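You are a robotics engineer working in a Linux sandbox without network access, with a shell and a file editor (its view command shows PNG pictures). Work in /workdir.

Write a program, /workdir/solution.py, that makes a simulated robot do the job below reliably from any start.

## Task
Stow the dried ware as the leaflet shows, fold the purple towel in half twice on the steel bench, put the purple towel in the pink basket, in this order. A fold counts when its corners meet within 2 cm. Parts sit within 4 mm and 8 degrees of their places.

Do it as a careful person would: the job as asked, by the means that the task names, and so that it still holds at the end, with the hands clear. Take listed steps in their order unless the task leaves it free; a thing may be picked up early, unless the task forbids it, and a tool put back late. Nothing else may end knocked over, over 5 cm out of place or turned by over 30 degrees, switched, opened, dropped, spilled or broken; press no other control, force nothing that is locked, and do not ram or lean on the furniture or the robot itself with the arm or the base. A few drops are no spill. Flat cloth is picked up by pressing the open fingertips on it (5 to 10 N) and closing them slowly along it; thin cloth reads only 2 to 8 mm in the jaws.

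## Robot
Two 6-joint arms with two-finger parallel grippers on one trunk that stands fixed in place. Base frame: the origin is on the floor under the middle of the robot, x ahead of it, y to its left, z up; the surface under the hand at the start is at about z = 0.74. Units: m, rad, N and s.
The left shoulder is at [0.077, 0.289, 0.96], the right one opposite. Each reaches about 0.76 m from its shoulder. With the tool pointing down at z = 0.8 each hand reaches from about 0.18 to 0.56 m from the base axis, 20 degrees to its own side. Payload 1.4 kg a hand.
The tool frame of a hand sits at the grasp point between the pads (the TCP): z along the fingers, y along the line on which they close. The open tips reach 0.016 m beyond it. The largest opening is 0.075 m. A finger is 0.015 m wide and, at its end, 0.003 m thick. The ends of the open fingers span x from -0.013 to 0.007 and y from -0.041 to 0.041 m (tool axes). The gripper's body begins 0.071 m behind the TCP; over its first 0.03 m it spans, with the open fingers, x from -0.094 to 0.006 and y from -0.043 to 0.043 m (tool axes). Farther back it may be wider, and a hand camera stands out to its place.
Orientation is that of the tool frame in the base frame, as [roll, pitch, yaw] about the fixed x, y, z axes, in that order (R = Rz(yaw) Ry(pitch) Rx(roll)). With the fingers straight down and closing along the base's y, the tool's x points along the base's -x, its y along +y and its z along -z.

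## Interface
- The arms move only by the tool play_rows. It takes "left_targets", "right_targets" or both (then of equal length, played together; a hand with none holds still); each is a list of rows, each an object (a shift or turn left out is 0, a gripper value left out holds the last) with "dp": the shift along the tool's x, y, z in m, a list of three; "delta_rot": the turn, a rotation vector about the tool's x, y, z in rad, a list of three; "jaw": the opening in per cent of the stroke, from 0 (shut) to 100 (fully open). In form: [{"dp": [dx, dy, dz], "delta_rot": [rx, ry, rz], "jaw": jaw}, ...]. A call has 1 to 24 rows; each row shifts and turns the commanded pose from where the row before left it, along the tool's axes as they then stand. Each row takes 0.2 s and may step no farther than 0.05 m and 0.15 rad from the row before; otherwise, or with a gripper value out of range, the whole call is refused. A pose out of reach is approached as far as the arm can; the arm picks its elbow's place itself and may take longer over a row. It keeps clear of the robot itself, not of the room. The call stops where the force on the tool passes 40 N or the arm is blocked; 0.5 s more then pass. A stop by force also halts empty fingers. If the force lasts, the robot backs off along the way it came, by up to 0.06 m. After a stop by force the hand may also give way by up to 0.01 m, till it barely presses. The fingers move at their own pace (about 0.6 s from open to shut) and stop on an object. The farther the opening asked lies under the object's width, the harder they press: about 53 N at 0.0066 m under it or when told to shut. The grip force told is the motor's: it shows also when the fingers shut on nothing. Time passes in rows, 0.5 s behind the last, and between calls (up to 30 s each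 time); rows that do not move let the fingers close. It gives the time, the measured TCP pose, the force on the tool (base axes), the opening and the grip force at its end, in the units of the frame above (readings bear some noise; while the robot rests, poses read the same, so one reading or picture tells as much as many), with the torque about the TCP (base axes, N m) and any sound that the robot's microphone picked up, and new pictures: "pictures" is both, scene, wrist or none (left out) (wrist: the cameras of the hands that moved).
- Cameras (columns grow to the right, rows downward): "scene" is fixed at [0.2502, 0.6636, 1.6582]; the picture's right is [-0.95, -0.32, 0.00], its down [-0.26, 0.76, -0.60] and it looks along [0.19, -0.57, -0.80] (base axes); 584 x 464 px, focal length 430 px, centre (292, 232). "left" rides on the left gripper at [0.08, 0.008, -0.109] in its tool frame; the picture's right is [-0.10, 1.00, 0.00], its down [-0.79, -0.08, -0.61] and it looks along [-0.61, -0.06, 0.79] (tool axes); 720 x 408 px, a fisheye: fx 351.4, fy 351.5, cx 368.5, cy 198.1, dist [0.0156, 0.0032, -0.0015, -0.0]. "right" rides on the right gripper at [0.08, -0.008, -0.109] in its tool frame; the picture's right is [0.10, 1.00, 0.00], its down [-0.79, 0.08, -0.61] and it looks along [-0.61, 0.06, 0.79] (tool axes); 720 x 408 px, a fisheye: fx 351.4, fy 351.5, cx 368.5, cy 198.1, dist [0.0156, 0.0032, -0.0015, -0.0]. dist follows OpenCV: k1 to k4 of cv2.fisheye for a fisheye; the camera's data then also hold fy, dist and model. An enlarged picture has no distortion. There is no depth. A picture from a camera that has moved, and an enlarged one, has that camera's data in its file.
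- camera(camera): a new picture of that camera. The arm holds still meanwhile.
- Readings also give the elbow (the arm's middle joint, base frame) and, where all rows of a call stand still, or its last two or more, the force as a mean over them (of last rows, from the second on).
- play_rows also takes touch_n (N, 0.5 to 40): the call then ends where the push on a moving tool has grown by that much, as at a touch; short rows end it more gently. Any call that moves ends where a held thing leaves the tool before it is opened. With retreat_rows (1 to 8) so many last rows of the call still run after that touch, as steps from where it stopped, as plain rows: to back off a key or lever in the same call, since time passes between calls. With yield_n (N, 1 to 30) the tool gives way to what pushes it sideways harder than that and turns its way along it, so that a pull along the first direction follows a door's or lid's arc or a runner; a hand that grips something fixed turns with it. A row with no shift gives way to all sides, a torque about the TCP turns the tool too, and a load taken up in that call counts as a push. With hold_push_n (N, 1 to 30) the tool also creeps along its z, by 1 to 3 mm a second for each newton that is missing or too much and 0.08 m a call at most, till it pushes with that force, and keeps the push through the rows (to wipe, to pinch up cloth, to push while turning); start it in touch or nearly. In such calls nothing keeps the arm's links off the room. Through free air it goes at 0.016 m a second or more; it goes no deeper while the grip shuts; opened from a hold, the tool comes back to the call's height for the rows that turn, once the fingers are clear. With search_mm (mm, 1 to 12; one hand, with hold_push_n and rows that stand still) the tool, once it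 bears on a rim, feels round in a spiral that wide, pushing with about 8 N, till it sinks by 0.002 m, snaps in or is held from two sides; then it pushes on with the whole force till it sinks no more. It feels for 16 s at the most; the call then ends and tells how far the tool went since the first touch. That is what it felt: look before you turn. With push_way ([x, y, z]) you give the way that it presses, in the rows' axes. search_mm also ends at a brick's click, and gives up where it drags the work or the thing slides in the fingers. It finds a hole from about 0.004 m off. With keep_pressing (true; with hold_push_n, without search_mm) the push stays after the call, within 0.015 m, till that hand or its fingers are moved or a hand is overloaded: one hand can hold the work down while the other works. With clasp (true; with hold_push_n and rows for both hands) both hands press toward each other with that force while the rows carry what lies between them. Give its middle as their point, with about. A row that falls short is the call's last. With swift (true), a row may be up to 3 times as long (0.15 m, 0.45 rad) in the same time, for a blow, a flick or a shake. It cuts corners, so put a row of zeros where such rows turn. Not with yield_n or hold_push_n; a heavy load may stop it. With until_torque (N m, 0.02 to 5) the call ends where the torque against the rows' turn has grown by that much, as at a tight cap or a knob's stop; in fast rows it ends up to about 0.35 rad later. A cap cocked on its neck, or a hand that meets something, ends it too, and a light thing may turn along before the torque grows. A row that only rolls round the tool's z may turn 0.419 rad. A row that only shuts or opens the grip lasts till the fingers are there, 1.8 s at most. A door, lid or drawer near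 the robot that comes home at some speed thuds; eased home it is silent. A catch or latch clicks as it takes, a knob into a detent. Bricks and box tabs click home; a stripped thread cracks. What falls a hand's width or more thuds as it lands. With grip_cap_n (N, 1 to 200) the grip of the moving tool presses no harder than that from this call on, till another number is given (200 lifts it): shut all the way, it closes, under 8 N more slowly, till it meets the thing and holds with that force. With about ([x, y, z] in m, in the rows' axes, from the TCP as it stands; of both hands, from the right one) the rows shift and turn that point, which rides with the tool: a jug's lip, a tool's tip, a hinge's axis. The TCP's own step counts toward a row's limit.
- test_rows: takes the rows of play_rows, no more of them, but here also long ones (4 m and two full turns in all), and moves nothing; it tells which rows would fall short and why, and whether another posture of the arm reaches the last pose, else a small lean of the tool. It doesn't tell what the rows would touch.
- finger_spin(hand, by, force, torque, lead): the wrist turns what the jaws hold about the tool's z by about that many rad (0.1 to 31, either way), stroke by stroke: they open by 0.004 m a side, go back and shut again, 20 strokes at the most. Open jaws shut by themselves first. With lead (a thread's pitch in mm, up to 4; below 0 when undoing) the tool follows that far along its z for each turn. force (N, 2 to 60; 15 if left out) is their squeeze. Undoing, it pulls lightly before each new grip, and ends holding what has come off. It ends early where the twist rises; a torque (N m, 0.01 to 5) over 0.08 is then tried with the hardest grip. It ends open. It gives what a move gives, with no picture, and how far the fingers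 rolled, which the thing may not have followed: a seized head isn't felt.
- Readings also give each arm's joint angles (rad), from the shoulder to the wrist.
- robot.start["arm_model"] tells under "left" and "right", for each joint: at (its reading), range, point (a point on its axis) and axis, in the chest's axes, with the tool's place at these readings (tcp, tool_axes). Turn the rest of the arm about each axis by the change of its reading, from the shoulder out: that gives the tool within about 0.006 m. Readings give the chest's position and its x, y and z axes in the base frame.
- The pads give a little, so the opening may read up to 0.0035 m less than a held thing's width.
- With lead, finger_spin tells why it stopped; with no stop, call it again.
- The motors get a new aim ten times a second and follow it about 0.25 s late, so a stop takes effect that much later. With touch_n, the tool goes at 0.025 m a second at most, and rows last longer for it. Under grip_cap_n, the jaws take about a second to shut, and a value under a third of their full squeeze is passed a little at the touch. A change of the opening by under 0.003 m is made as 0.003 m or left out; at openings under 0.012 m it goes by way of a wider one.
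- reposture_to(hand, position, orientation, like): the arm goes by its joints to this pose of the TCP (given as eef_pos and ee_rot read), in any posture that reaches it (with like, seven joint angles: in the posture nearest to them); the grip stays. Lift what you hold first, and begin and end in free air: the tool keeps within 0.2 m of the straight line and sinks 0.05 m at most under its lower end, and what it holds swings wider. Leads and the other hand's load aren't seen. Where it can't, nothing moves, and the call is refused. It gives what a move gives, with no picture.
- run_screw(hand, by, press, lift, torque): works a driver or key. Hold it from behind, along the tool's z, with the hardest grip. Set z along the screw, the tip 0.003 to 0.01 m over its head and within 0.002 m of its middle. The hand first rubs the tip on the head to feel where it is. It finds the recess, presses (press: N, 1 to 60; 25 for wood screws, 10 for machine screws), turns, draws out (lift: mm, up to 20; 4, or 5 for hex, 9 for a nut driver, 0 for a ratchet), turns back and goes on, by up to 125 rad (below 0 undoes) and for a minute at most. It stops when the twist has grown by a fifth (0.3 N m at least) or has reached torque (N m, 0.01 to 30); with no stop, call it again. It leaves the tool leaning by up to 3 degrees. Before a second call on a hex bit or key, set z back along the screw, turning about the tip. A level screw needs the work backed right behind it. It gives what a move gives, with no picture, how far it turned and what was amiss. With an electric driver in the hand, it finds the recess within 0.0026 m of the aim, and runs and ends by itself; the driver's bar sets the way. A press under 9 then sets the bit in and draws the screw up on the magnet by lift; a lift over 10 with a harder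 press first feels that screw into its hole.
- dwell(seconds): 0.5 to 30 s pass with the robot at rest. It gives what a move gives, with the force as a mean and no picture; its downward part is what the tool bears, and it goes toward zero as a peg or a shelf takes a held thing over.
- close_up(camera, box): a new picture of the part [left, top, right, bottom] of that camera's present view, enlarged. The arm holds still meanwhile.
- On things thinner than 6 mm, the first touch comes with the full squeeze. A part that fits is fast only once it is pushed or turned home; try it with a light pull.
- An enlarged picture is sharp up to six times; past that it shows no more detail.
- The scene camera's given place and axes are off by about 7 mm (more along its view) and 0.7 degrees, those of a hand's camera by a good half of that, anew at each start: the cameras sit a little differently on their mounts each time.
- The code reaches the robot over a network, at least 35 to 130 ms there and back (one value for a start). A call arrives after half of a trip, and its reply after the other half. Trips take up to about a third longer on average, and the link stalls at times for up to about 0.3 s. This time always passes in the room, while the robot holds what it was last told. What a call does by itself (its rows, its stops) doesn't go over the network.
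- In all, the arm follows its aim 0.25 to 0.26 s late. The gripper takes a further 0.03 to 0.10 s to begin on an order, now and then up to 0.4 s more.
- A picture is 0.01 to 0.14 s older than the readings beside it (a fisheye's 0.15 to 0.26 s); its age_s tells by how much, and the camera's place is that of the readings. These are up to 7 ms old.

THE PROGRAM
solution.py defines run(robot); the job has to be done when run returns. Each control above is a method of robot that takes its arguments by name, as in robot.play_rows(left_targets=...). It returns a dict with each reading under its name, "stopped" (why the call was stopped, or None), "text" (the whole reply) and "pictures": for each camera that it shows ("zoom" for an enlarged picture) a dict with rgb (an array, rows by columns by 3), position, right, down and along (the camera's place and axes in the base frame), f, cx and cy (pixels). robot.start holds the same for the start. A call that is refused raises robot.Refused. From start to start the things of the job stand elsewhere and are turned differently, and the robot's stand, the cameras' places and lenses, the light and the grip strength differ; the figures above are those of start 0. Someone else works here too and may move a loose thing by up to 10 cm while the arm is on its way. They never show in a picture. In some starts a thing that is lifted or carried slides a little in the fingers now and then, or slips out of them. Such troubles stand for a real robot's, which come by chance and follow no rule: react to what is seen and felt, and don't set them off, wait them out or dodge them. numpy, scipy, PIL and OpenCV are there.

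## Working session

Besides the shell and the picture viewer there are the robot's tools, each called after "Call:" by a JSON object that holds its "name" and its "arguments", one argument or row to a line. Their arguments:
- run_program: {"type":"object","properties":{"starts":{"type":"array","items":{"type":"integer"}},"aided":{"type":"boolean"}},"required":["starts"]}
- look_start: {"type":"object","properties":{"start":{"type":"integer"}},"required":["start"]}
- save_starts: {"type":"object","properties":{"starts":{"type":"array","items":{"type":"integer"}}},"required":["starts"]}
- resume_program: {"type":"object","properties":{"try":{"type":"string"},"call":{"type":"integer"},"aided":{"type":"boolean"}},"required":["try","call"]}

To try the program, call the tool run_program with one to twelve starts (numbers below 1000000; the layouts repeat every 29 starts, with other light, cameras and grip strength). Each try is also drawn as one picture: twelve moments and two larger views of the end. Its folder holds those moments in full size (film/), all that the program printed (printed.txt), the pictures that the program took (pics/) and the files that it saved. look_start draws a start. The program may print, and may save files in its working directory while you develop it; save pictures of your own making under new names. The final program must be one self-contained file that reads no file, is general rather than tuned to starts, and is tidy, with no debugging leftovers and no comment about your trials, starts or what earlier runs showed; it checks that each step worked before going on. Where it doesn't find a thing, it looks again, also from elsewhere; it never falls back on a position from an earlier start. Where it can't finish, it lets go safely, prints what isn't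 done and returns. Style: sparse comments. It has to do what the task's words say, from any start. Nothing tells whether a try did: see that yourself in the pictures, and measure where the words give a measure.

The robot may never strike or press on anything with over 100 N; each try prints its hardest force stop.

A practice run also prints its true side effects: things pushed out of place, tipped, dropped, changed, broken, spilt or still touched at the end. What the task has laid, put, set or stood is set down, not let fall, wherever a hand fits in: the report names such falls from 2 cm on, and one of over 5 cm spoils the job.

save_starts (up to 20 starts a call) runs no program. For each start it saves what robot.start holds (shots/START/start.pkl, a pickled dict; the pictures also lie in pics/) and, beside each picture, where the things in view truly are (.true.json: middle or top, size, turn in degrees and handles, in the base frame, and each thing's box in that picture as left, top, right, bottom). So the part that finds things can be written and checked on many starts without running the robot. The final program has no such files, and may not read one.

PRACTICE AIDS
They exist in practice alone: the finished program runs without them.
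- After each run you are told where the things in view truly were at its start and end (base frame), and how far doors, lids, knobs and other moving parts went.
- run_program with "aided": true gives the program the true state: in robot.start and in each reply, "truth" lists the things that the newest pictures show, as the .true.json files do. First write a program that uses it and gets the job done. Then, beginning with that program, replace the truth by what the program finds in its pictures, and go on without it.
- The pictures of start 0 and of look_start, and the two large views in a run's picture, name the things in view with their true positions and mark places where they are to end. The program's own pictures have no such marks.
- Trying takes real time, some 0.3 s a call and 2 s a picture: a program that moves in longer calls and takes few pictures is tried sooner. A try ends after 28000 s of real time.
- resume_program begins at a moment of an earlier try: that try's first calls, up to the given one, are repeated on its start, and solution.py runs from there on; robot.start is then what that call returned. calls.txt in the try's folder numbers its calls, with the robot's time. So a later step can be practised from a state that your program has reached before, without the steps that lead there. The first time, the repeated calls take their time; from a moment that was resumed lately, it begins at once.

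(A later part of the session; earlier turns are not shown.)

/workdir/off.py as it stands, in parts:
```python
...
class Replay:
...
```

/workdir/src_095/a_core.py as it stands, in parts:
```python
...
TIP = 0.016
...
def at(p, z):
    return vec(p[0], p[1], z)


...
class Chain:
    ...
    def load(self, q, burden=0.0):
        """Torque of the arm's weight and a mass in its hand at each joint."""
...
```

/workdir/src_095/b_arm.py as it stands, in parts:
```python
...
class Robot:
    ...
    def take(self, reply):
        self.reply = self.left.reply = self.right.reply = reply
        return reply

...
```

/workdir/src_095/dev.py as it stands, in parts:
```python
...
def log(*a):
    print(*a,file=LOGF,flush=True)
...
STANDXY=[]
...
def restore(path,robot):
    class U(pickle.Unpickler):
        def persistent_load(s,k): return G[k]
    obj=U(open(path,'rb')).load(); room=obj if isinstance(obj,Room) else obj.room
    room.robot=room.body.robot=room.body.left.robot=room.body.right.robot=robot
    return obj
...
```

View /workdir/v/a.png

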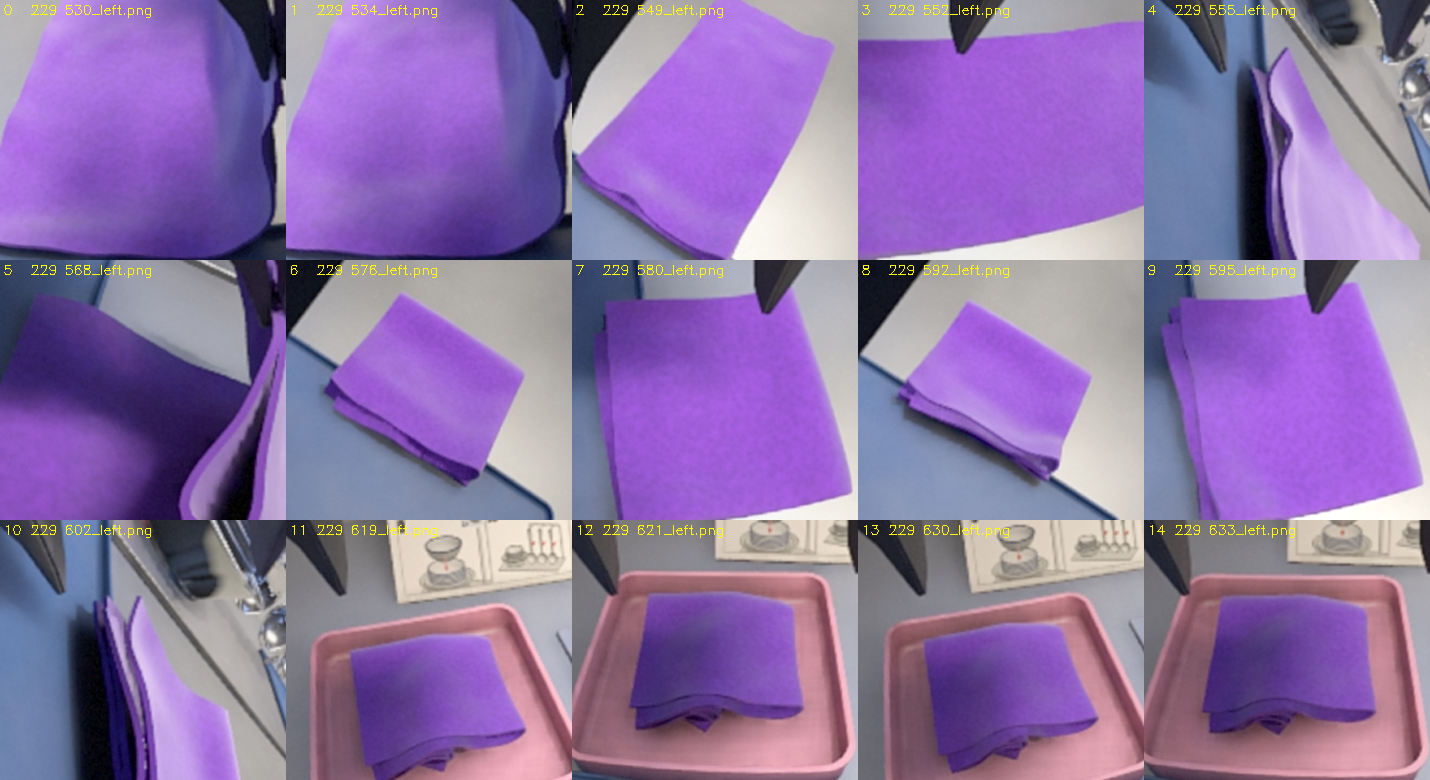

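```bash
cd /workdir && cat > t119.py <<'E'
import glob,re,sys,numpy as np
for f in sorted(glob.glob('runs/08[5-9]_*/log.txt')+glob.glob('runs/090_*/log.txt')):
    s=open(f).read()
    if 'FINAL' not in s: continue
    out=[]
    for l in s.split('\n'):
        m=re.search(r'GAPS.*BC\((-?\d+) (-?\d+) (-?\d+)\)',l)
        if m: out.append('G(%d %d)'%(-int(m[2]),int(m[1]))); continue
        if l.strip().startswith('slide') or ' slide ' in l[:20]: out.append('s')
        m=re.search(r'(CYC \w+|FINAL) +B\((-?\d+) (-?\d+) (-?\d+)\) C\((-?\d+) (-?\d+) (-?\d+)\)',l)
        if m and 'up' not in m[1] and 'before' not in m[1]: out.append('%s(%d %d)'%(m[1].split()[-1][0],-(int(m[6])-int(m[3])),int(m[5])-int(m[2])))
    mx=re.findall(r'FINAL.*MAX (\d+)',s)
    print(f[5:8],f[14:17],' '.join(out),mx[-1:])
E
python3 t119.py; grep -n "REL\|GAPS\|CYC\|FINAL\|slide" runs/090_start195/log.txt | tail -45 | cut -c1-190
```

```text
085 142 G(-1 2) s G(1 4) G(6 6) s G(7 6) a(9 7) []
085 144 G(-1 0) s G(1 1) G(3 4) s G(2 4) a(2 4) []
085 145 s G(4 -4) G(3 3) s G(6 2) a(4 4) []
085 146 G(0 9) G(5 10) s G(6 10) a(7 9) []
085 147 s G(6 -6) s G(3 -5) G(1 2) s G(6 0) s G(7 1) a(2 6) []
085 148 G(-2 -5) G(2 -1) a(1 -1) []
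085 149 s G(3 0) s G(4 0) G(2 3) s G(6 2) a(5 2) []
085 150 s G(-4 -7) G(3 -1) a(2 0) []
085 151 G(-1 -4) G(3 1) s G(3 2) a(2 4) []
085 153 s G(-2 -8) G(2 -3) s G(1 -3) s G(2 -3) a(3 1) []
087 155 s G(2 -1) s G(4 -1) G(5 2) s G(4 2) G(3 1) a(4 0) o(4 2) o(4 1) []
087 156 G(12 -4) s G(8 -5) G(9 -2) a(7 -1) o(4 1) o(4 3) []
087 157 G(0 1) s G(4 3) G(6 5) s G(6 4) a(7 6) o(6 6) o(6 6) []
087 158 G(1 3) s G(4 3) G(4 4) s G(5 5) a(8 4) o(8 5) o(8 6) []
087 159 s G(1 0) s G(3 0) G(5 1) a(4 1) o(4 1) o(4 0) []
087 160 s G(1 -2) s G(1 -3) s G(1 -1) G(5 0) a(4 2) o(3 2) o(3 1) []
087 161 s G(1 0) s G(2 0) G(4 3) a(4 3) o(5 4) o(5 3) []
087 162 s G(3 1) s G(3 2) G(7 3) s G(5 2) s G(6 2) a(5 3) o(5 4) o(5 3) []
087 163 s G(3 -1) s G(4 -1) G(5 1) a(3 3) o(4 3) o(3 3) []
087 164 s G(0 -7) G(2 -1) s G(4 -1) a(3 0) o(3 0) o(4 -1) []
087 165 s G(-1 -3) s G(0 -3) G(3 0) a(2 0) o(4 1) o(7 0) []
087 166 G(5 -7) s G(4 -4) G(3 1) s G(7 0) s G(5 0) s G(7 0) s G(6 0) s G(7 0) a(4 0) o(3 2) o(3 2) []
088 167 s G(3 -3) G(3 3) s G(7 3) a(6 2) F(6 2) F(5 2) ['14']
088 168 s G(1 0) s G(2 1) s G(3 1) G(3 2) s G(4 2) a(3 3) F(3 3) F(3 3) ['11']
088 169 G(0 1) G(2 2) s G(3 0) a(4 3) F(4 3) F(4 3) ['18']
088 170 G(1 -2) s G(1 -2) G(3 4) s G(4 2) a(2 3) F(2 3) F(2 3) ['13']
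088 171 G(-6 -4) G(1 2) a(1 4) F(1 4) F(0 4) ['11']
088 172 G(-1 0) s G(3 0) G(8 5) s G(6 4) a(7 5) F(7 5) F(7 6) ['12']
088 173 G(0 -5) s G(-1 -5) G(-1 2) s G(2 -1) a(0 1) F(0 1) F(0 1) ['13']
088 174 s G(3 -6) G(5 1) s G(5 1) a(3 2) F(3 2) F(2 3) ['10']
088 175 G(2 12) G(6 14) s G(9 15) a(8 15) F(8 15) F(9 14) ['17']
088 176 s G(2 -5) G(1 1) s G(4 1) a(3 2) F(3 2) F(3 2) ['12']
088 178 s G(-2 -5) G(3 0) s G(4 0) a(4 2) F(4 2) F(4 3) ['11']
090 182 s G(1 -6) G(4 -3) a(3 -1) F(3 -1) F(4 1) ['13']
090 189 s G(-2 -7) G(2 -2) a(1 -2) F(1 -2) F(1 -1) ['15']
090 191 s G(6 0) s G(8 2) G(5 2) s G(8 3) a(7 4) F(7 4) F(7 4) ['14']
090 192 s G(1 0) G(3 3) a(3 5) F(3 5) F(3 5) ['14']
090 193 s G(4 -5) G(4 -1) a(3 1) F(3 1) F(2 1) ['12']
090 194 s G(1 -5) G(5 -1) s G(7 -1) a(6 1) F(6 1) F(5 1) ['10']
090 195 G(4 5) G(8 10) s G(11 11) a(10 11) F(10 11) F(10 10) ['15']
090 196 s G(-3 -6) G(1 -3) a(0 0) F(0 0) F(0 0) ['13']
090 197 s G(2 -4) G(2 2) s G(4 1) a(4 3) F(4 3) F(4 3) ['10']
090 198 G(-4 -7) G(2 -2) s G(3 -2) a(0 -3) F(0 -3) F(0 -2) ['13']
090 199 G(1 -1) G(2 4) s G(3 3) a(3 3) F(3 3) F(3 4) ['10']
090 200 G(-4 -7) s G(-3 -7) G(0 -1) s G(1 -2) a(2 2) F(2 2) F(1 1) ['14']
206:   GAPS 
214:   REL far A(412 -264 2) B(421 6 15)
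215:   REL seen [ 414. -265.    3.  418.    2.   19.] len 267
217:   REL far A(417 -258 2) B(420 14 10)
218:   REL seen [ 419. -260.    3.  418.   10.   12.] len 270
222:   GAPS AD(3 -4 7) BC(5 -4 21)
224:   REL true A(425 -256 2) B(430 17 10) C(435 13 31) D(428 -260 9)
225:   REL rim err -3.1 yaw 0/0.4 at 0
226:   REL edge [13.5 17.1] [420. 378.]
227:   REL before A(46 -256 2) B(51 17 10) C(56 13 31) D(49 -260 9)
228:   REL rim err -3.1 yaw 0/0.4 at 0
229:   REL in [1.3 9.  8. ] [0.9 2.8 4.9]
230:   REL rim err 0.9 yaw 0/0.4 at -4
231:   REL shut A(46 -256 2) B(50 17 15) C(58 12 29) D(49 -260 9)
232:   REL gap 4.0 [ 1.3  1.2 19.7]
233:   REL hung A(66 100 30) B(47 114 296) C(64 83 305) D(63 75 27)
235:   REL laid A(73 22 14) B(49 -162 106) C(65 -184 110) D(70 19 8)
236:   REL true A(453 28 14) B(427 -15 94) C(442 -26 100) D(450 25 8)
237:   REL rim err -5.4 yaw 0/0.5 at -4
238:   REL edge [24.5 24.7] [425. 405.]
239:   REL depth 12.4 15.9 ahead 7.7
241:   REL tips A(60 12 10) B(45 20 15) C(58 13 28) D(57 8 5)
243:   GAPS AB(-11 8 -1) AC(-1 0 15) AD(-2 -3 -5) BC(10 -8 16) BD(9 -11 -4) CD(-1 -3 -20)
245:   REL true A(453 26 11) B(442 34 10) C(452 26 26) D(451 23 6)
246:   REL rim err -4.0 yaw 0/0.5 at -4
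247:   REL edge [30.5 31.7] [436. 411.]
248:slide [0.3819 0.0652 0.743 ] [0.3819 0.045  0.743 ] 0.0 0.0 left -135 0
253:   GAPS AB(-12 7 3) AC(-1 -4 10) AD(-3 0 -6) BC(11 -11 7) BD(9 -7 -9) CD(-2 4 -16)
255:   REL true A(452 14 18) B(440 21 21) C(451 10 28) D(449 14 12)
256:   REL rim err -3.8 yaw 0/0.6 at -4
257:   REL edge [16.  15.6] [436. 411.]
260:CYC before B(-12 7 3) C(-1 -4 10) D(-3 0 -6) top 37 MAX 17
261:   REL before A(41 14 18) B(29 21 21) C(40 10 28) D(38 14 12)
262:   REL rim err -4.0 yaw 0/0.5 at -4
263:   REL in [ 0.4 -2.6  5.2] [-1.2  4.7  3.8]
264:   REL rim err -10.6 yaw 0/0.5 at -6
265:   REL shut A(38 7 23) B(27 12 29) C(37 3 32) D(35 8 17)
266:   REL gap 5.3 [ -0.  -10.9  17.2]
267:CYC up     B(-10 5 6) C(0 -5 8) D(-2 0 -5) top 201 MAX 14 0.0053
269:   REL down A(-51 60 26) B(-55 50 34) C(-45 61 34) D(-54 55 23)
270:   REL left A(-60 60 9) B(-67 49 10) C(-57 60 16) D(-65 55 5)
271:CYC after  B(-11 7 1) C(0 -3 7) D(-5 5 -4) top 33 MAX 16
273:   FINAL B(-11 7 1) C(-0 -3 7) D(-5 5 -4) top 33 MAX 16 [0.1453 0.1401] [0.0736 0.08  ]
275:   FINAL B(-10 7 1) C(0 -3 6) D(-5 5 -4) top 33 MAX 15 [0.151  0.1397] [0.0778 0.079 ]
```

```bash
cd /workdir && cat > t120.py <<'E'
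import glob,re,sys,numpy as np
R=[]
for f in sorted(glob.glob('runs/08[3-9]_*/log.txt')+glob.glob('runs/090_*/log.txt')):
    s=open(f).read()
    m=re.search(r'GAPS AD\((-?\d+) (-?\d+) (-?\d+)\) BC\((-?\d+) (-?\d+) (-?\d+)\)',s)
    if not m: continue
    pre=s[:m.start()]; pin=re.findall(r'pinches (.*)',pre); hov=re.findall(r'hover (\[.*\])',pre)
    nfar=len(re.findall(r'REL seen',pre[pre.rfind('pinches'):]))
    seen=re.findall(r'REL seen \[(.*)\]',pre)[-1].split(); far=re.findall(r'REL far A\((.*)\) B\((.*)\)',pre)[-1]
    tr=re.search(r'REL true A\((.*?)\) B\((.*?)\) C\((.*?)\)',s[m.end():])
    R.append((int(m[4]),f[5:8],f[14:17],'BC',m[4],m[5],m[6],'AD',m[1],m[2],'n',len(pin),nfar,pin[-1][:20],hov[-2],'Bseen-true',round(float(seen[3])-int(far[1].split()[0])),'Bmoved',tr and int(tr[2].split()[0])-int(far[1].split()[0])))
for r in sorted(R): print(*r[1:])
E
python3 t120.py; sed -n 200,222p runs/090_start195/log.txt | cut -c1-220;  grep -n "def tlog" -A12 src/dev.py
```

```text
083 135 BC -8 2 14 AD 0 3 n 2 1 [(0, 12, 0.0), (0, 1 [-0.2  0.5  0. ] Bseen-true -3 Bmoved -7
085 153 BC -8 2 11 AD 1 5 n 3 2 [(0, 12, 0.0), (0, 1 [-2.7 -0.6  0. ] Bseen-true -3 Bmoved 2
085 150 BC -7 4 13 AD 3 3 n 4 1 [(0, 12, 0.0), (0, 1 [-3.6 -0.8  0. ] Bseen-true -3 Bmoved 0
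087 164 BC -7 0 18 AD 1 3 n 4 2 [(0, 12, 0.0), (0, 1 [-3.4 -0.7  0. ] Bseen-true -1 Bmoved -6
087 166 BC -7 -5 14 AD 2 -1 n 1 1 [(0, 12, 0.0), (-10, [-1.7  0.4  0. ] Bseen-true -3 Bmoved -3
090 189 BC -7 2 15 AD 2 5 n 4 1 [(0, 12, 0.0), (0, 1 [-2.1 -1.   0. ] Bseen-true -4 Bmoved -1
090 198 BC -7 4 14 AD 1 5 n 2 1 [(0, 12, 0.0), (0, 1 [-2.4  1.8  0. ] Bseen-true -2 Bmoved 2
090 200 BC -7 4 13 AD 5 4 n 3 1 [(0, 12, 0.0), (-10, [-2.5  2.   0. ] Bseen-true -3 Bmoved -3
085 147 BC -6 -6 14 AD 1 5 n 2 1 [(0, 12, 0.0), (0, 1 [-0.5  0.   0. ] Bseen-true -3 Bmoved -4
088 174 BC -6 -3 17 AD 1 -1 n 2 1 [(0, 12, 0.0), (-10, [-1.  0.  0.] Bseen-true -1 Bmoved -6
090 182 BC -6 -1 14 AD -1 3 n 2 1 [(0, 12, 0.0), (0, 1 [-1.3 -0.2  0. ] Bseen-true -3 Bmoved 0
090 196 BC -6 3 13 AD -1 3 n 2 1 [(0, 12, 0.0), (0, 1 [-0.8 -0.9  0. ] Bseen-true -2 Bmoved -3
085 148 BC -5 2 12 AD 4 5 n 1 1 [(0, 12, 0.0), (-10, [-2.1 -1.2  0. ] Bseen-true -1 Bmoved 0
088 173 BC -5 0 12 AD 4 1 n 1 1 [(0, 12, 0.0), (-10, [-2.8  1.3  0. ] Bseen-true -3 Bmoved 1
088 176 BC -5 -2 16 AD 0 2 n 2 1 [(0, 12, 0.0), (0, 1 [-1.3 -0.6  0. ] Bseen-true -2 Bmoved 0
088 178 BC -5 2 11 AD 2 -1 n 3 1 [(0, 12, 0.0), (0, 1 [-3.5 -2.4  0. ] Bseen-true -3 Bmoved -1
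090 193 BC -5 -4 11 AD -7 3 n 2 1 [(0, 12, 0.0), (0, 1 [-0.8  0.   0. ] Bseen-true -2 Bmoved -6
090 194 BC -5 -1 18 AD 3 1 n 2 2 [(0, 12, 0.0), (-10, [-0.8 -1.6  0. ] Bseen-true -4 Bmoved -1
083 134 BC -4 -2 13 AD 5 4 n 2 1 [(0, 12, 0.0), (-10, [-0.7 -0.6  0. ] Bseen-true -2 Bmoved -4
083 138 BC -4 1 7 AD -1 0 n 2 1 [(0, 12, 0.0), (-10, [ 0.1 -0.6  0. ] Bseen-true -1 Bmoved 0
085 145 BC -4 -4 20 AD -1 1 n 2 2 [(0, 12, 0.0), (0, 1 [-1.5  0.3  0. ] Bseen-true -1 Bmoved -6
085 151 BC -4 1 9 AD -2 2 n 1 1 [(0, 12, 0.0), (0, 1 [-3.3  0.6  0. ] Bseen-true -1 Bmoved 1
087 156 BC -4 -12 12 AD -1 -3 n 1 1 [(0, 12, 0.0), (-10, [-2.5  1.   0. ] Bseen-true -5 Bmoved -4
088 171 BC -4 6 13 AD 7 3 n 2 1 [(0, 12, 0.0), (-10, [-4.6  1.6  0. ] Bseen-true 1 Bmoved 2
090 197 BC -4 -2 14 AD 1 -1 n 2 1 [(0, 12, 0.0), (-10, [-0.6 -0.2  0. ] Bseen-true -1 Bmoved -7
087 165 BC -3 1 6 AD 1 1 n 2 1 [(0, 12, 0.0), (0, 1 [-2.5  1.   0. ] Bseen-true -1 Bmoved 2
088 167 BC -3 -3 12 AD 2 3 n 2 2 [(0, 12, 0.0), (0, 1 [-0.3 -0.3  0. ] Bseen-true 3 Bmoved 0
083 139 BC -2 -4 11 AD 0 -1 n 2 1 [(0, 12, 0.0), (-10, [-0.8 -0.1  0. ] Bseen-true -1 Bmoved -7
087 160 BC -2 -1 6 AD -1 2 n 2 2 [(0, 12, 0.0), (0, 1 [-1.3 -0.5  0. ] Bseen-true -3 Bmoved -3
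088 170 BC -2 -1 10 AD -1 -2 n 1 1 [(0, 12, 0.0), (-10, [-1.9  0.2  0. ] Bseen-true -3 Bmoved -4
083 133 BC -1 -5 17 AD -6 1 n 2 1 [(0, 12, 0.0), (0, 1 [-1.7 -1.7  0. ] Bseen-true -2 Bmoved -10
083 137 BC -1 0 12 AD 6 2 n 2 1 [(0, 12, 0.0), (-10, [-3.9  1.7  0. ] Bseen-true -2 Bmoved -4
087 155 BC -1 -2 3 AD 0 1 n 3 2 [(0, 12, 0.0), (0, 1 [-2.4 -0.7  0. ] Bseen-true -2 Bmoved -2
087 163 BC -1 -3 10 AD 3 3 n 2 1 [(0, 12, 0.0), (0, 1 [-0.3 -0.1  0. ] Bseen-true -3 Bmoved -4
090 199 BC -1 -1 13 AD 1 0 n 1 2 [(0, 12, 0.0), (-10, [-2.3  0.5  0. ] Bseen-true -2 Bmoved -2
085 144 BC 0 1 7 AD 0 0 n 1 1 [(0, 12, 0.0), (-10, [-3.4  1.1  0. ] Bseen-true -2 Bmoved 2
085 149 BC 0 -3 6 AD -4 0 n 2 1 [(0, 12, 0.0), (0, 1 [-0.6 -0.9  0. ] Bseen-true -1 Bmoved -2
087 159 BC 0 -1 3 AD 1 3 n 3 1 [(0, 12, 0.0), (0, 1 [-1.4  1.   0. ] Bseen-true -1 Bmoved -2
087 161 BC 0 -1 5 AD 2 2 n 2 1 [(0, 12, 0.0), (-10, [-1.2  0.7  0. ] Bseen-true -2 Bmoved 1
088 168 BC 0 -1 3 AD -4 -4 n 2 1 [(0, 12, 0.0), (0, 1 [-0.5 -0.4  0. ] Bseen-true -1 Bmoved -6
088 172 BC 0 1 5 AD 0 -4 n 1 1 [(0, 12, 0.0), (-20, [-2.   0.3  0. ] Bseen-true -3 Bmoved 1
088 177 BC 0 3 13 AD 0 -1 n 1 1 [(0, 12, 0.0), (-10, [-2.6  0.7  0. ] Bseen-true -3 Bmoved 4
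090 191 BC 0 -6 18 AD -5 -3 n 2 2 [(0, 12, 0.0), (0, 1 [-1.6 -0.5  0. ] Bseen-true -4 Bmoved -11
090 192 BC 0 -1 11 AD -4 -2 n 3 1 [(0, 12, 0.0), (0, 1 [-1.8 -0.8  0. ] Bseen-true -1 Bmoved -4
087 157 BC 1 0 5 AD -1 -2 n 1 1 [(0, 12, 0.0), (-10, [-2.  -2.7  0. ] Bseen-true -2 Bmoved -3
087 162 BC 1 -3 1 AD -3 2 n 2 1 [(0, 12, 0.0), (0, 1 [-2.5 -0.8  0. ] Bseen-true -1 Bmoved -4
088 169 BC 1 0 10 AD -1 1 n 1 2 [(0, 12, 0.0), (-10, [-3.1  0.5  0. ] Bseen-true -2 Bmoved -2
083 136 BC 2 -13 -16 AD 17 -2 n 5 2 [(10, 12, 0.26), (20 [-0.4 -0.4  0. ] Bseen-true 162 Bmoved 152
085 142 BC 2 1 4 AD -2 -3 n 1 1 [(0, 12, 0.0), (-20, [-1.   0.4  0. ] Bseen-true -1 Bmoved -5
087 158 BC 3 -1 3 AD -2 -5 n 1 1 [(0, 12, 0.0), (-20, [-4.  -0.4  0. ] Bseen-true -1 Bmoved -4
090 195 BC 5 -4 21 AD 3 -4 n 1 2 [(0, 12, 0.0), (-20, [-0.7  0.6  0. ] Bseen-true -2 Bmoved 10
085 146 BC 9 0 10 AD 8 -2 n 1 1 [(0, 12, 0.0), (-10, [-2.4  0.7  0. ] Bseen-true 0 Bmoved 13
088 175 BC 12 -2 13 AD 5 -1 n 1 2 [(0, 12, 0.0), (-10, [-2.4  0.3  0. ] Bseen-true 0 Bmoved 11
   rack s [0.69 0.28] [ 0.05 -0.01 -0.02 -0.02 -0.03  0.01]
   peg 0 [[0.4147, 0.0314], [0.392, 0.0316], [0.3757, 0.0341]] x 43.6 (41 -137 155|7,73) (40 -217 155|1,73) (40 -297 155|-5,73)
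   position 0 3 [40.8 43.  43.6] (41 -137 155|7,73) (40 -217 155|1,73) (40 -297 155|-5,73)
DONE2 (41 -137 155|7,73) (40 -217 155|1,73) (40 -297 155|-5,73) 747.0 wall 1054
checkpoint room3 464
 751.9 see 418 -172 1 | 390 -76 1 | 281 -40 2 | 323 -288 5 open 0.45 top 54 gap 0.0 0.0
   GAPS 
   box [ 0.3466 -0.1632  0.74  ] 94 243 197 fill 0.657
   hems [1.28, 10.47]
   pinches [(0, 12, 0.0), (-20, 12, 0.37)]
   hover [-0.7  0.6  0. ]
   hover [ 0.1 -0.5  0. ]
 768.0 pinched 416 -174 1 | 391 -76 1 | 295 -50 1 | 330 -284 6 open 0.40 top 54 gap 2.7 2.5
   far [ 0.4137 -0.1569  0.743 ] 0.27 short 3
   REL far A(412 -264 2) B(421 6 15)
   REL seen [ 414. -265.    3.  418.    2.   19.] len 267
   far [ 0.4188 -0.1519  0.743 ] 0.33 short -2
   REL far A(417 -258 2) B(420 14 10)
   REL seen [ 419. -260.    3.  418.   10.   12.] len 270
 800.8   pressed 424 -152 3 | 429 120 9 | 388 121 14 | 389 -152 6 open 0.48 top 32 gap 2.6 2.5
 804.4   opened 425 -148 3 | 430 123 6 | 385 125 14 | 399 -148 17 open 0.49 top 31 gap 45.3 44.9
 811.5 see 425 -148 2 | 430 125 10 | 435 121 31 | 428 -152 9 open 0.50 top 32 gap 0.0 0.0
   GAPS AD(3 -4 7) BC(5 -4 21)
88:def tlog(tag,rep,room):
89-    c,t=towel(rep,room)
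90-    log('%6.1f'%room.body.reply['time_s'],tag,t and ' | '.join('%.0f %.0f %.0f'%tuple((p-(0,0,.74))*1e3) for p in c)+' open %.2f top %.0f'%(t['lies_open'],(t['top_z']-.74)*1e3),'gap',*['%.1f'%(a.gap*1e3) for a in room.body.arms]); return c
91-def resumed(robot,path):
92-    room=restore(path,robot); b=room.body; b.take(robot.start)
93-    for a in b.arms: a.aim=a.read_pose()
94-    STANDXY[:]=[room.sxy]; return room
95-def tipzoom(room,arm,w=260,name=None):
96-    cam=Camera(dict(rgb=np.zeros((408,720,3)),f=351.4,cx=360,cy=204,dist=[.0156,.0032,-.0015,0]),*arm.camera_in_hand()); u,v=cam.project(vec(0,0,.012))
97-    return room.robot.close_up(camera=arm.side,box=[int(u-w/2),int(max(0,v-w/2)),int(u+w/2),int(max(0,v-w/2)+w)])
98-TUNE={}; SHOTS=[]
99-def keep(tag,job,views,shape):
100-    c=tlog(tag,job.room.robot.last,job.room) if tag=='see' else towel(job.room.robot.last,job.room)[0]
```

```bash
cd /workdir && cat > t121.py <<'E'
import glob,re,sys,numpy as np
R=[]
for f in sorted(glob.glob('runs/08[5-9]_*/log.txt')+glob.glob('runs/090_*/log.txt')):
    s=open(f).read()
    m=re.search(r'GAPS AD\((-?\d+) (-?\d+) (-?\d+)\) BC\((-?\d+) (-?\d+) (-?\d+)\)',s)
    if not m: continue
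    pre=s[:m.start()]
    def C(tag): 
        l=re.findall(tag+r' (-?\d.*) open.*gap (.*)',pre)[-1]; return np.array([[int(v) for v in c.split()] for c in l[0].split('|')]),l[1]
    seen=[float(v) for v in re.findall(r'REL seen \[(.*)\]',pre)[-1].split()]; far=[[int(v) for v in c.split()] for c in re.findall(r'REL far A\((.*)\) B\((.*)\)',pre)[-1]]
    P,g=C('pressed'); O,_=C('opened'); E,_=C('see'); pin,g0=C('pinched'); b=far[1][0]; a=far[0][0]
    t=re.findall(r'(\S+) +(?:pinched|pressed|opened)',pre)[-3:]
    R.append((int(m[4]),f[14:17],'BC %3s'%m[4],'far',far[1],'| B',P[1,0]-b,O[1,0]-b,E[1,0]-b,'| A',P[0,0]-a,O[0,0]-a,E[0,0]-a,'| C',P[2,0]-b,O[2,0]-b,E[2,0]-b,'z',P[2,2],O[2,2],E[2,2],'| D',P[3,0]-a,O[3,0]-a,E[3,0]-a,g0,g,'pinC',pin[2]-pin[1]))
for r in sorted(R)[::2]+sorted(R)[-3:]: print(*r[1:])
E
python3 t121.py
```

```text
153 BC  -8 far [406, 8, 15] | B 2 1 2 | A 3 2 3 | C -32 -12 -6 z 16 29 26 | D -23 3 4 2.7 2.7 2.7 2.6 pinC [-133   53    1]
164 BC  -7 far [393, 10, 14] | B -2 -7 -6 | A 5 1 1 | C -35 -27 -13 z 14 34 30 | D -32 -1 2 2.9 2.8 2.8 2.8 pinC [-151   55    1]
189 BC  -7 far [411, 10, 15] | B -1 -3 -1 | A 6 5 6 | C -33 -20 -8 z 13 33 29 | D -21 2 8 3.0 3.0 3.0 3.0 pinC [-143   68    0]
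200 BC  -7 far [421, 5, 14] | B -3 -3 -3 | A 23 23 26 | C -36 -15 -10 z 15 30 28 | D -31 -31 31 2.7 2.3 2.7 2.3 pinC [-132   52    2]
174 BC  -6 far [401, 10, 14] | B -4 -7 -6 | A 2 1 3 | C -32 -25 -12 z 13 33 30 | D -32 -2 4 2.7 2.7 2.7 2.7 pinC [-110   20    1]
196 BC  -6 far [408, 9, 15] | B -2 -5 -3 | A 4 3 4 | C -34 -10 -9 z 14 22 27 | D -25 0 3 3.2 2.7 3.2 2.7 pinC [-103   43    1]
173 BC  -5 far [422, 7, 15] | B 3 -1 1 | A 3 0 2 | C -27 -26 -4 z 17 24 30 | D -29 -1 6 3.0 2.7 2.7 2.7 pinC [-95  24   0]
178 BC  -5 far [412, 11, 14] | B -2 -2 -1 | A 5 4 3 | C -33 -14 -6 z 14 33 27 | D -23 0 5 2.6 2.6 2.6 2.6 pinC [-147   50    1]
194 BC  -5 far [410, 9, 10] | B -1 -1 -1 | A 1 1 2 | C -33 -16 -6 z 13 32 27 | D -28 2 5 3.1 2.7 2.7 2.7 pinC [-120   38    1]
151 BC  -4 far [418, 8, 15] | B -1 -1 1 | A 2 4 3 | C -29 -10 -3 z 14 30 25 | D -28 0 1 2.9 2.6 2.6 2.6 pinC [-95  25   0]
171 BC  -4 far [426, 8, 13] | B -1 -1 2 | A -2 -3 -1 | C -33 -19 -2 z 14 32 28 | D -29 1 6 2.9 2.6 2.9 2.6 pinC [-119   37    2]
165 BC  -3 far [413, 9, 15] | B 2 2 3 | A 6 7 7 | C -29 -6 0 z 17 27 25 | D -27 6 8 2.8 2.8 2.8 2.8 pinC [-121   35    2]
160 BC  -2 far [410, 8, 16] | B -3 -3 -3 | A 7 7 7 | C -33 -9 -5 z 14 24 27 | D -22 4 6 2.7 2.7 2.7 2.7 pinC [-111   48    0]
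155 BC  -1 far [413, 13, 14] | B -1 -3 -2 | A 4 5 4 | C -31 -7 -3 z 16 21 25 | D -25 4 4 2.9 2.1 2.9 2.1 pinC [-142   47    1]
199 BC  -1 far [417, 10, 13] | B -3 -2 -2 | A 8 6 8 | C -30 -13 -3 z 16 31 26 | D -26 3 9 3.1 3.1 3.1 3.1 pinC [-95  26   0]
149 BC   0 far [406, 9, 15] | B -4 -6 -2 | A 0 2 2 | C -32 -14 -2 z 14 29 25 | D -23 -6 -2 2.7 2.4 2.4 1.9 pinC [-103   45    1]
161 BC   0 far [417, 4, 16] | B -4 -3 1 | A 8 4 6 | C -34 -11 1 z 15 27 23 | D -26 3 8 2.9 2.5 2.9 2.5 pinC [-121   34    1]
172 BC   0 far [421, 8, 15] | B 1 -2 1 | A 8 10 10 | C -28 -16 1 z 15 22 23 | D -30 -1 10 2.8 2.3 2.8 2.3 pinC [-95  24   1]
191 BC   0 far [403, 19, 10] | B -8 -13 -11 | A 7 5 5 | C -34 -12 -11 z 13 15 25 | D -26 -3 0 2.8 2.8 2.6 2.6 pinC [-127   46    1]
157 BC   1 far [420, 4, 15] | B -5 -9 -3 | A 6 5 6 | C -32 -15 -2 z 14 28 24 | D -31 0 5 2.6 2.4 2.6 2.4 pinC [-97  26   0]
169 BC   1 far [421, 15, 12] | B -1 -2 -2 | A 8 9 9 | C -29 -3 -1 z 16 17 22 | D -28 5 8 3.1 2.7 3.1 2.7 pinC [-94  21   2]
158 BC   3 far [418, 6, 15] | B -4 -7 -4 | A 8 8 9 | C -31 -11 -1 z 14 26 24 | D -30 2 7 2.6 2.3 2.6 2.3 pinC [-96  24   1]
146 BC   9 far [424, 8, 14] | B 12 12 14 | A 0 0 -1 | C -32 -33 23 z 13 16 25 | D -29 -7 7 3.0 2.8 2.8 2.8 pinC [-96  28   1]
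195 BC   5 far [420, 14, 10] | B 9 10 10 | A 7 8 8 | C -32 -35 15 z 14 14 31 | D -28 -18 11 2.7 2.5 2.6 2.5 pinC [-96  26   0]
146 BC   9 far [424, 8, 14] | B 12 12 14 | A 0 0 -1 | C -32 -33 23 z 13 16 25 | D -29 -7 7 3.0 2.8 2.8 2.8 pinC [-96  28   1]
175 BC  12 far [422, 9, 13] | B 9 9 11 | A 5 2 2 | C -32 -33 23 z 14 18 27 | D -27 -23 7 3.0 2.6 2.6 2.6 pinC [-95  28   2]
```

```bash
cd /workdir && cat > t122.py <<'E'
import pickle,sys,numpy as np
from scipy.spatial.transform import Rotation as Ro
np.set_printoptions(precision=0,suppress=True,linewidth=200)
for run in sys.argv[1:]:
    st,C=pickle.load(open(f'runs/{run}/tape.pkl','rb'))
    k=[i for i,c in enumerate(C) if c[1].get('hold_push_n')==4 and 'left_targets' in c[1] and 'right_targets' in c[1]][0]
    print(run); ref=None
    for i in range(k-6,k+5):
        n,a,r=C[i]
        if 'left_eef_pos' not in r: continue
        R=Ro.from_euler('xyz',r['left_ee_rot']).as_matrix(); tip=np.array(r['left_eef_pos'])+.016*R[:,2]
        T=[t for t in r.get('truth',[]) if 'towel' in t['name']]; cs=None
        if T:
            key=[x for x in T[0] if 'corner' in x][0]; cs=(np.array(T[0][key])[1:3]-(0,0,.74))*1e3
        Tr=[np.round(np.array(t['centre'][:2])*1e3) for t in r.get('truth',[]) if 'tray' in t['name'] and t['centre'][1]>0]
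        print('  ',i,n[:4],'L' if 'left_targets' in a else ' ','R' if 'right_targets' in a else ' ','%2d'%len(a.get('left_targets',[])),a.get('hold_push_n',' '),(tip-(0,0,.74))*1e3,np.array(r['left_force']),'%.1f'%(r['left_finger_gap']*1e3),None if cs is None else cs.ravel(),*Tr)
E
python3 t122.py 090_start195 088_start175 085_start146 088_start169 088_start173
```

```text
090_start195
   489 play L R 13   [380.  90.  28.] [-2. -0.  1.] 2.6 [ 419. -158.    2.  424.  114.   11.] [400. 260.]
   490 play L R  2   [382.  90.  29.] [-1.  1. -1.] 2.6 [ 419. -158.    2.  425.  114.   11.] [400. 260.]
   491 play L    2   [382.  92.  29.] [-0. -1. -1.] 2.6 [ 419. -158.    2.  425.  114.   11.] [400. 260.]
   492 play   R  0   [382.  92.  29.] [ 1. -1. -1.] 2.6 [ 291. -156.   13.  423. -157.    2.] [400. 260.]
   493 play L R  3   [382.  92.  19.] [-2.  0. 11.] 2.6 [ 421. -158.    3.  426.  114.    9.] [400. 260.]
   494 play L R  4 4 [382.  92.  20.] [-1. -0.  7.] 2.6 [ 421. -158.    3.  426.  114.    9.] [400. 260.]
   495 play L R 10 4 [402.  96.  22.] [-3.  2.  4.] 45.3 [ 291. -152.   12.  422. -154.    3.] [400. 260.]
   496 play L R  2 4 [402.  96.  22.] [-4.  2.  7.] 45.3 [ 422. -154.    3.  427.  117.    6.] [400. 260.]
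   497 play L R  5   [404.  95.  68.] [ 0. -0. -0.] 45.3 [ 425. -158.    9.  432.  115.   31.] [400. 260.]
   498 repo      0   [403.  95.  71.] [ 1. -1. -1.] 45.3 [ 425. -158.    9.  432.  115.   31.] [400. 260.]
088_start175
   481 play L R 13   [404. 143.  27.] [-3. -0.  2.] 2.6 [ 431. -111.    3.  441.  161.   13.] [400. 310.]
   482 play L R  2   [404. 142.  28.] [ 0. -0. -1.] 2.6 [ 431. -111.    2.  441.  161.   13.] [400. 310.]
   483 play L    2   [406. 143.  29.] [ 0. -1. -2.] 2.6 [ 431. -111.    2.  441.  161.   13.] [400. 310.]
   484 play   R  0   [406. 143.  29.] [-1. -1. -1.] 2.6 [ 432. -111.    2.  441.  161.   13.] [400. 310.]
   485 play L R  3   [407. 144.  19.] [-5.  0. 13.] 2.6 [ 431. -111.    3.  444.  163.   11.] [400. 310.]
   486 play L R  4 4 [407. 143.  20.] [ 0. -1.  8.] 2.6 [ 431. -111.    3.  444.  163.   11.] [400. 310.]
   487 play L R 10 4 [427. 148.  23.] [-3.  2.  7.] 45.2 [ 428. -111.    3.  444.  164.   11.] [400. 310.]
   488 play L R  2 4 [427. 147.  23.] [-2.  2.  6.] 45.2 [ 428. -111.    3.  444.  164.   11.] [400. 310.]
   489 play L R  5   [427. 149.  69.] [ 0. -0. -1.] 45.2 [ 433. -112.    9.  458.  161.   27.] [400. 310.]
   490 repo      0   [427. 147.  72.] [-2.  0.  0.] 45.2 [ 433. -112.    9.  458.  161.   27.] [400. 310.]
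085_start146
   458 play L R 13   [407. 142.  26.] [0. 1. 0.] 2.8 [ 432. -110.    3.  447.  159.   14.] [400. 310.]
   459 play L R  2   [408. 142.  27.] [ 2. -2. -1.] 2.8 [ 433. -110.    3.  447.  159.   14.] [400. 310.]
   460 play L    2   [407. 143.  28.] [ 2. -1.  0.] 2.8 [ 433. -110.    3.  448.  159.   14.] [400. 310.]
   461 play   R  0   [407. 143.  28.] [ 2. -1. -1.] 2.8 [ 433. -110.    3.  448.  159.   14.] [400. 310.]
   462 play L R  3   [408. 143.  20.] [-3.  1. 13.] 2.8 [ 429. -109.    3.  449.  162.   12.] [400. 310.]
   463 play L R  4 4 [409. 143.  20.] [0. 0. 7.] 2.8 [ 429. -109.    3.  449.  162.   12.] [400. 310.]
   464 play L R 10 4 [428. 146.  23.] [-4.  2.  8.] 44.6 [ 429. -105.    2.  449.  164.   12.] [400. 310.]
   465 play L R  2 4 [428. 146.  23.] [-2.  1.  7.] 44.6 [ 429. -105.    2.  449.  164.   12.] [400. 310.]
   466 play L R  5   [429. 145.  70.] [-0. -0. -0.] 44.6 [ 436. -110.    8.  460.  163.   25.] [400. 310.]
   467 repo      0   [429. 146.  72.] [ 0.  0. -1.] 44.6 [ 436. -110.    8.  460.  163.   25.] [400. 310.]
088_start169
   494 play L R 13   [378. 161.  15.] [-2. -0.  1.] 2.7 [ 298. -111.    9.  431. -104.    2.] [400. 310.]
   495 play L R  2   [379. 161.  16.] [ 0. -0. -1.] 2.7 [ 298. -111.    9.  431. -104.    2.] [400. 310.]
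   496 play L    2   [381. 162.  17.] [-0. -2. -1.] 2.7 [ 299. -110.   11.  431. -104.    2.] [400. 310.]
   497 play   R  0   [382. 162.  17.] [ 0. -2. -1.] 2.7 [ 301. -111.   11.  434. -104.    2.] [400. 310.]
   498 play L R  3   [383. 161.   8.] [-2.  0. 11.] 3.1 [ 297. -109.   10.  428. -105.    3.] [400. 310.]
   499 play L R  4 4 [384. 160.   9.] [-3.  1.  5.] 3.1 [ 297. -109.   10.  428. -105.    3.] [400. 310.]
   500 play L R 10 4 [403. 165.  10.] [-3.  0.  9.] 45.6 [ 293. -109.    7.  429. -102.    3.] [400. 310.]
   501 play L R  2 4 [404. 165.  11.] [-2.  0.  5.] 45.6 [ 293. -109.    7.  429. -102.    3.] [400. 310.]
   502 play L R  5   [402. 166.  57.] [-1. -1. -1.] 45.6 [ 293. -109.    7.  429. -103.    2.] [400. 310.]
   503 repo      0   [404. 165.  60.] [ 1. -1. -2.] 45.6 [ 293. -109.    7.  429. -103.    2.] [400. 310.]
088_start173
   545 play L R 13   [387. 145.  21.] [-2.  1.  1.] 2.7 [ 291. -111.   12.  420. -111.    3.] [400. 310.]
   546 play L R  2   [387. 144.  22.] [-1. -1. -2.] 2.7 [ 291. -111.   11.  420. -111.    3.] [400. 310.]
   547 play L    2   [388. 145.  23.] [ 1. -1. -0.] 2.7 [ 291. -111.   12.  420. -111.    3.] [400. 310.]
   548 play L R  3   [395. 140.  15.] [-0.  0.  8.] 2.7 [ 291. -110.   12.  418. -111.    3.] [400. 310.]
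   549 play L R  4 4 [396. 139.  15.] [-0. -2.  7.] 2.7 [ 291. -110.   12.  418. -111.    3.] [400. 310.]
   550 play L R 10 4 [413. 137.   9.] [-4. -2.  5.] 44.8 [ 288. -110.   11.  415. -109.    2.] [400. 310.]
   551 play L R  2 4 [413. 137.   9.] [-2. -1.  5.] 44.8 [ 287. -110.   11.  415. -109.    2.] [400. 310.]
   552 play L R  5   [414. 141.  55.] [-0. -1. -1.] 44.8 [ 287. -110.   10.  421. -111.   11.] [400. 310.]
   553 repo      0   [414. 137.  59.] [ 2. -2. -2.] 44.8 [ 287. -110.   10.  421. -111.   11.] [400. 310.]
```

```bash
cd /workdir && grep -n "^def towel" -A16 src/dev.py; cat > t123.py <<'E'
from off import *
import re
np.set_printoptions(precision=0,suppress=True,linewidth=200)
for run in sys.argv[1:]:
    r=Replay(run); room=restore(f'/workdir/runs/{run}/room3.ck',r); b=room.body; C=r.calls; STANDXY[:]=[room.sxy]
    k=[i for i,c in enumerate(C) if c[1].get('hold_push_n')==4 and 'left_targets' in c[1] and 'right_targets' in c[1]][0]
    print(run)
    for i in range(k-14,k+4):
        n,a,rep=C[i]
        if 'left_eef_pos' not in rep or 'left_targets' not in a or i in (k-3,k-4,k,k+2): continue
        b.take(rep); arm=b.left; tip=arm.p+TIP*arm.R[:,2]
        T=[t for t in rep.get('truth',[]) if 'towel' in t['name']]; cs=None
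        if T:
            key=[x for x in T[0] if 'corner' in x][0]; c=np.array(T[0][key])+at(room.stand.p-STANDXY[0],0)*0; c=c[np.argsort(-c[:,1])[:2]]; cs=(c[np.argsort(c[:,2])]-(0,0,.74))*1e3
        print('  ',i,'%2d'%len(a.get('left_targets',[])),a.get('hold_push_n',' '),(tip-(0,0,.74))*1e3,'%.1f'%(rep['left_finger_gap']*1e3),None if cs is None else cs.ravel(), 'z',arm.R[:,2]*100,'y',arm.R[:,1]*100)
    print('  off',(room.stand.p-room.sxy)*1e3)
E
python3 t123.py 090_start195 088_start175 085_start146 088_start169 088_start173 090_start199
```

```text
83:def towel(rep,room):
84-    for t in things(rep,'stand'): STANDXY[:]=[vec(*t['centre'][:2],.74)+(0,.1242,0)]
85-    T=things(rep,'towel')
86-    if T: return np.array(T[0]['own_corners'])+at(room.stand.p-STANDXY[0],0),T[0]
87-    return None,None
88-def tlog(tag,rep,room):
89-    c,t=towel(rep,room)
90-    log('%6.1f'%room.body.reply['time_s'],tag,t and ' | '.join('%.0f %.0f %.0f'%tuple((p-(0,0,.74))*1e3) for p in c)+' open %.2f top %.0f'%(t['lies_open'],(t['top_z']-.74)*1e3),'gap',*['%.1f'%(a.gap*1e3) for a in room.body.arms]); return c
91-def resumed(robot,path):
92-    room=restore(path,robot); b=room.body; b.take(robot.start)
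93-    for a in b.arms: a.aim=a.read_pose()
94-    STANDXY[:]=[room.sxy]; return room
95-def tipzoom(room,arm,w=260,name=None):
96-    cam=Camera(dict(rgb=np.zeros((408,720,3)),f=351.4,cx=360,cy=204,dist=[.0156,.0032,-.0015,0]),*arm.camera_in_hand()); u,v=cam.project(vec(0,0,.012))
97-    return room.robot.close_up(camera=arm.side,box=[int(u-w/2),int(max(0,v-w/2)),int(u+w/2),int(max(0,v-w/2)+w)])
98-TUNE={}; SHOTS=[]
99-def keep(tag,job,views,shape):
090_start195
   480 10   [382.  22. 188.] 2.7 [407.  15.  74. 383.  33. 184.] z [ -6. -22. -97.] y [ 96. -27.   1.]
   481 13   [481. 105. 299.] 2.7 [467. 107. 186. 486. 112. 281.] z [ 18. -35. -92.] y [98.  1. 19.]
   482 22   [251. 104. 118.] 2.7 [418. 108.  15. 252. 119. 126.] z [  0. -27. -96.] y [100.  -1.   1.]
   485 18   [481. 110. 297.] 2.6 [470. 115. 129. 486. 118. 280.] z [ 18. -34. -92.] y [98.  1. 19.]
   486 22   [251. 108. 117.] 2.7 [417. 116.  10. 251. 122. 126.] z [  0. -27. -96.] y [100.  -1.   0.]
   489 13   [384. 103.  25.] 2.6 [424. 114.  11. 300. 120.  18.] z [ 16. -28. -95.] y [99. -1. 17.]
   493  3   [386. 104.  17.] 2.6 [426. 114.   9. 304. 120.  19.] z [ 17. -28. -95.] y [98. -1. 18.]
   495 10 4 [405. 108.  20.] 45.3 [426. 117.   6. 304. 124.  18.] z [ 17. -26. -95.] y [98. -0. 18.]
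   497  5   [407. 107.  66.] 45.3 [304. 124.  18. 432. 115.  31.] z [ 17. -26. -95.] y [98. -0. 18.]
  off [ 3.  6. -0.]
088_start175
   472 10   [376.  70. 192.] 2.6 [407.  71.  90. 390.  85. 189.] z [ -2. -24. -97.] y [ 99. -12.   1.]
   473 14   [482. 155. 297.] 2.6 [506. 167. 267. 491. 171. 303.] z [ 20. -32. -93.] y [97. 17. 15.]
   474 22   [251. 154. 117.] 2.6 [438. 154.  15. 263. 171. 125.] z [  4. -28. -96.] y [99. 16.  0.]
   477 18   [483. 157. 296.] 2.6 [505. 169. 266. 492. 173. 303.] z [ 20. -33. -92.] y [97. 17. 15.]
   478 22   [251. 158. 117.] 2.6 [435. 163.  13. 262. 174. 125.] z [  5. -27. -96.] y [99. 16.  1.]
   481 13   [389. 151.  24.] 2.6 [441. 161.  13. 318. 170.  19.] z [ 21. -29. -93.] y [97. 16. 17.]
   485  3   [393. 152.  17.] 2.6 [444. 163.  11. 325. 170.  21.] z [ 22. -28. -93.] y [97. 16. 18.]
   487 10 4 [412. 155.  21.] 45.2 [444. 164.  11. 325. 171.  20.] z [ 22. -26. -94.] y [97. 16. 19.]
   489  5   [412. 157.  67.] 45.2 [325. 171.  20. 458. 161.  27.] z [ 22. -26. -94.] y [97. 16. 18.]
  off [-13.   3.  -0.]
085_start146
   449  9 6 [272. -21.   5.] 3.0 [291.  -4.   2. 434. -16.  20.] z [ -7. -20. -98.] y [ 92. -39.   2.]
   450  5   [265. -14.  28.] 3.0 [438. -20.  20. 285.   3.  25.] z [ -8. -18. -98.] y [ 92. -39.  -1.]
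   453 10   [376.  69. 191.] 2.8 [416.  68.  77. 391.  85. 187.] z [ -2. -24. -97.] y [ 99. -12.   1.]
   454 14   [482. 156. 297.] 2.8 [503. 168. 266. 491. 172. 303.] z [ 21. -32. -93.] y [97. 17. 16.]
   455 22   [250. 155. 117.] 2.8 [437. 162.  14. 263. 173. 125.] z [  5. -27. -96.] y [99. 16.  0.]
   458 13   [392. 150.  24.] 2.8 [447. 159.  14. 325. 171.  19.] z [ 20. -28. -94.] y [97. 15. 17.]
   462  3   [394. 151.  17.] 2.8 [449. 162.  12. 330. 171.  20.] z [ 21. -28. -94.] y [97. 16. 17.]
   464 10 4 [414. 154.  21.] 44.6 [449. 164.  12. 331. 172.  20.] z [ 22. -26. -94.] y [97. 16. 18.]
   466  5   [413. 153.  68.] 44.6 [330. 173.  20. 460. 163.  25.] z [ 22. -26. -94.] y [97. 16. 18.]
  off [-13.   2.   0.]
088_start169
   485 10   [383.  69. 191.] 3.1 [397.  81. 160. 384.  84. 189.] z [ -6. -22. -97.] y [ 96. -29.   0.]
   486 13   [479. 153. 298.] 2.7 [486. 169. 281. 473. 172. 305.] z [ 24. -35. -90.] y [97.  1. 26.]
   487 22   [253. 152. 117.] 2.7 [417. 153.  15. 250. 171. 126.] z [ -0. -28. -96.] y [100.  -2.   0.]
   490 18   [477. 158. 297.] 2.7 [483. 174. 280. 472. 177. 305.] z [ 24. -35. -91.] y [97.  1. 25.]
   491 22   [251. 157. 116.] 2.7 [416. 170.  12. 248. 176. 126.] z [  0. -28. -96.] y [100.  -1.   0.]
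   494 13   [386. 151.  23.] 2.7 [408. 171.  14. 281. 158.  29.] z [ 17. -29. -94.] y [98. -1. 17.]
   498  3   [391. 152.  16.] 3.1 [415. 165.   8. 284. 159.  29.] z [ 17. -29. -94.] y [98. -2. 19.]
   500 10 4 [411. 156.  19.] 45.6 [412. 175.  17. 281. 166.  26.] z [ 18. -27. -95.] y [98. -1. 19.]
   502  5   [409. 158.  65.] 45.6 [415. 172.  22. 280. 164.  27.] z [ 17. -26. -95.] y [98. -1. 18.]
  off [ 5.  0. -0.]
088_start173
   535  4 6 [279. -20.   7.] 35.0 [278.   4.   2. 427.  -6.  15.] z [-11. -18. -98.] y [ 85. -53.   0.]
   536  9 6 [284. -24.   7.] 3.0 [388.  13.  12. 436. -25.  12.] z [ -9. -19. -98.] y [ 84. -54.   2.]
   537  5   [277. -16.  29.] 3.0 [438. -29.  12. 284.  -1.  23.] z [-12. -17. -98.] y [ 84. -53.  -1.]
   540 10   [381.  67. 189.] 3.0 [403.  74. 101. 385.  84. 184.] z [ -6. -22. -97.] y [ 96. -29.   1.]
   541 13   [480. 153. 297.] 2.7 [486. 170. 278. 478. 173. 304.] z [ 19. -33. -92.] y [98.  0. 20.]
   542 22   [250. 151. 117.] 2.7 [420. 162.  15. 252. 171. 125.] z [ -0. -27. -96.] y [100.  -2.   0.]
   547  2   [387. 146.  26.] 2.7 [417. 163.  15. 286. 158.  28.] z [ 16. -27. -95.] y [98. -1. 17.]
   548  3   [393. 142.  18.] 2.7 [423. 159.  15. 295. 159.  29.] z [ 19. -29. -94.] y [98. -1. 20.]
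   550 10 4 [411. 139.  13.] 44.8 [419. 151.  16. 291. 158.  27.] z [ 17. -30. -94.] y [98. -1. 18.]
   552  5   [411. 142.  58.] 44.8 [421. 159.  18. 286. 159.  25.] z [ 17. -27. -95.] y [98. -1. 18.]
  off [2. 1. 0.]
090_start199
   491 10   [381.  18. 188.] 3.1 [395.  26. 130. 385.  35. 199.] z [ -6. -23. -97.] y [ 96. -29.   0.]
   492 13   [478. 102. 296.] 3.1 [462. 111. 213. 482. 116. 279.] z [ 24. -38. -90.] y [97.  1. 25.]
   493 22   [250. 100. 117.] 3.1 [414. 109.  16. 249. 119. 127.] z [ -0. -28. -96.] y [100.  -2.   0.]
   496 18   [476. 106. 295.] 3.1 [461. 113. 184. 480. 119. 278.] z [ 23. -37. -90.] y [97.  1. 24.]
   497 22   [249. 104. 116.] 2.7 [413. 114.  13. 249. 122. 127.] z [ -0. -27. -96.] y [100.  -1.   0.]
   500 13   [382.  99.  23.] 3.1 [407. 117.  12. 278. 108.  29.] z [ 16. -28. -95.] y [99. -1. 17.]
   504  3   [387.  98.  16.] 3.1 [410. 114.  11. 282. 109.  29.] z [ 18. -28. -94.] y [98. -1. 19.]
   506 10 4 [407. 100.  19.] 44.5 [411. 115.   8. 279. 110.  28.] z [ 18. -28. -94.] y [98. -1. 19.]
   508  5   [406. 102.  63.] 44.5 [411. 116.  13. 278. 110.  28.] z [ 17. -27. -95.] y [98. -1. 18.]
  off [ 4.  2. -0.]
```

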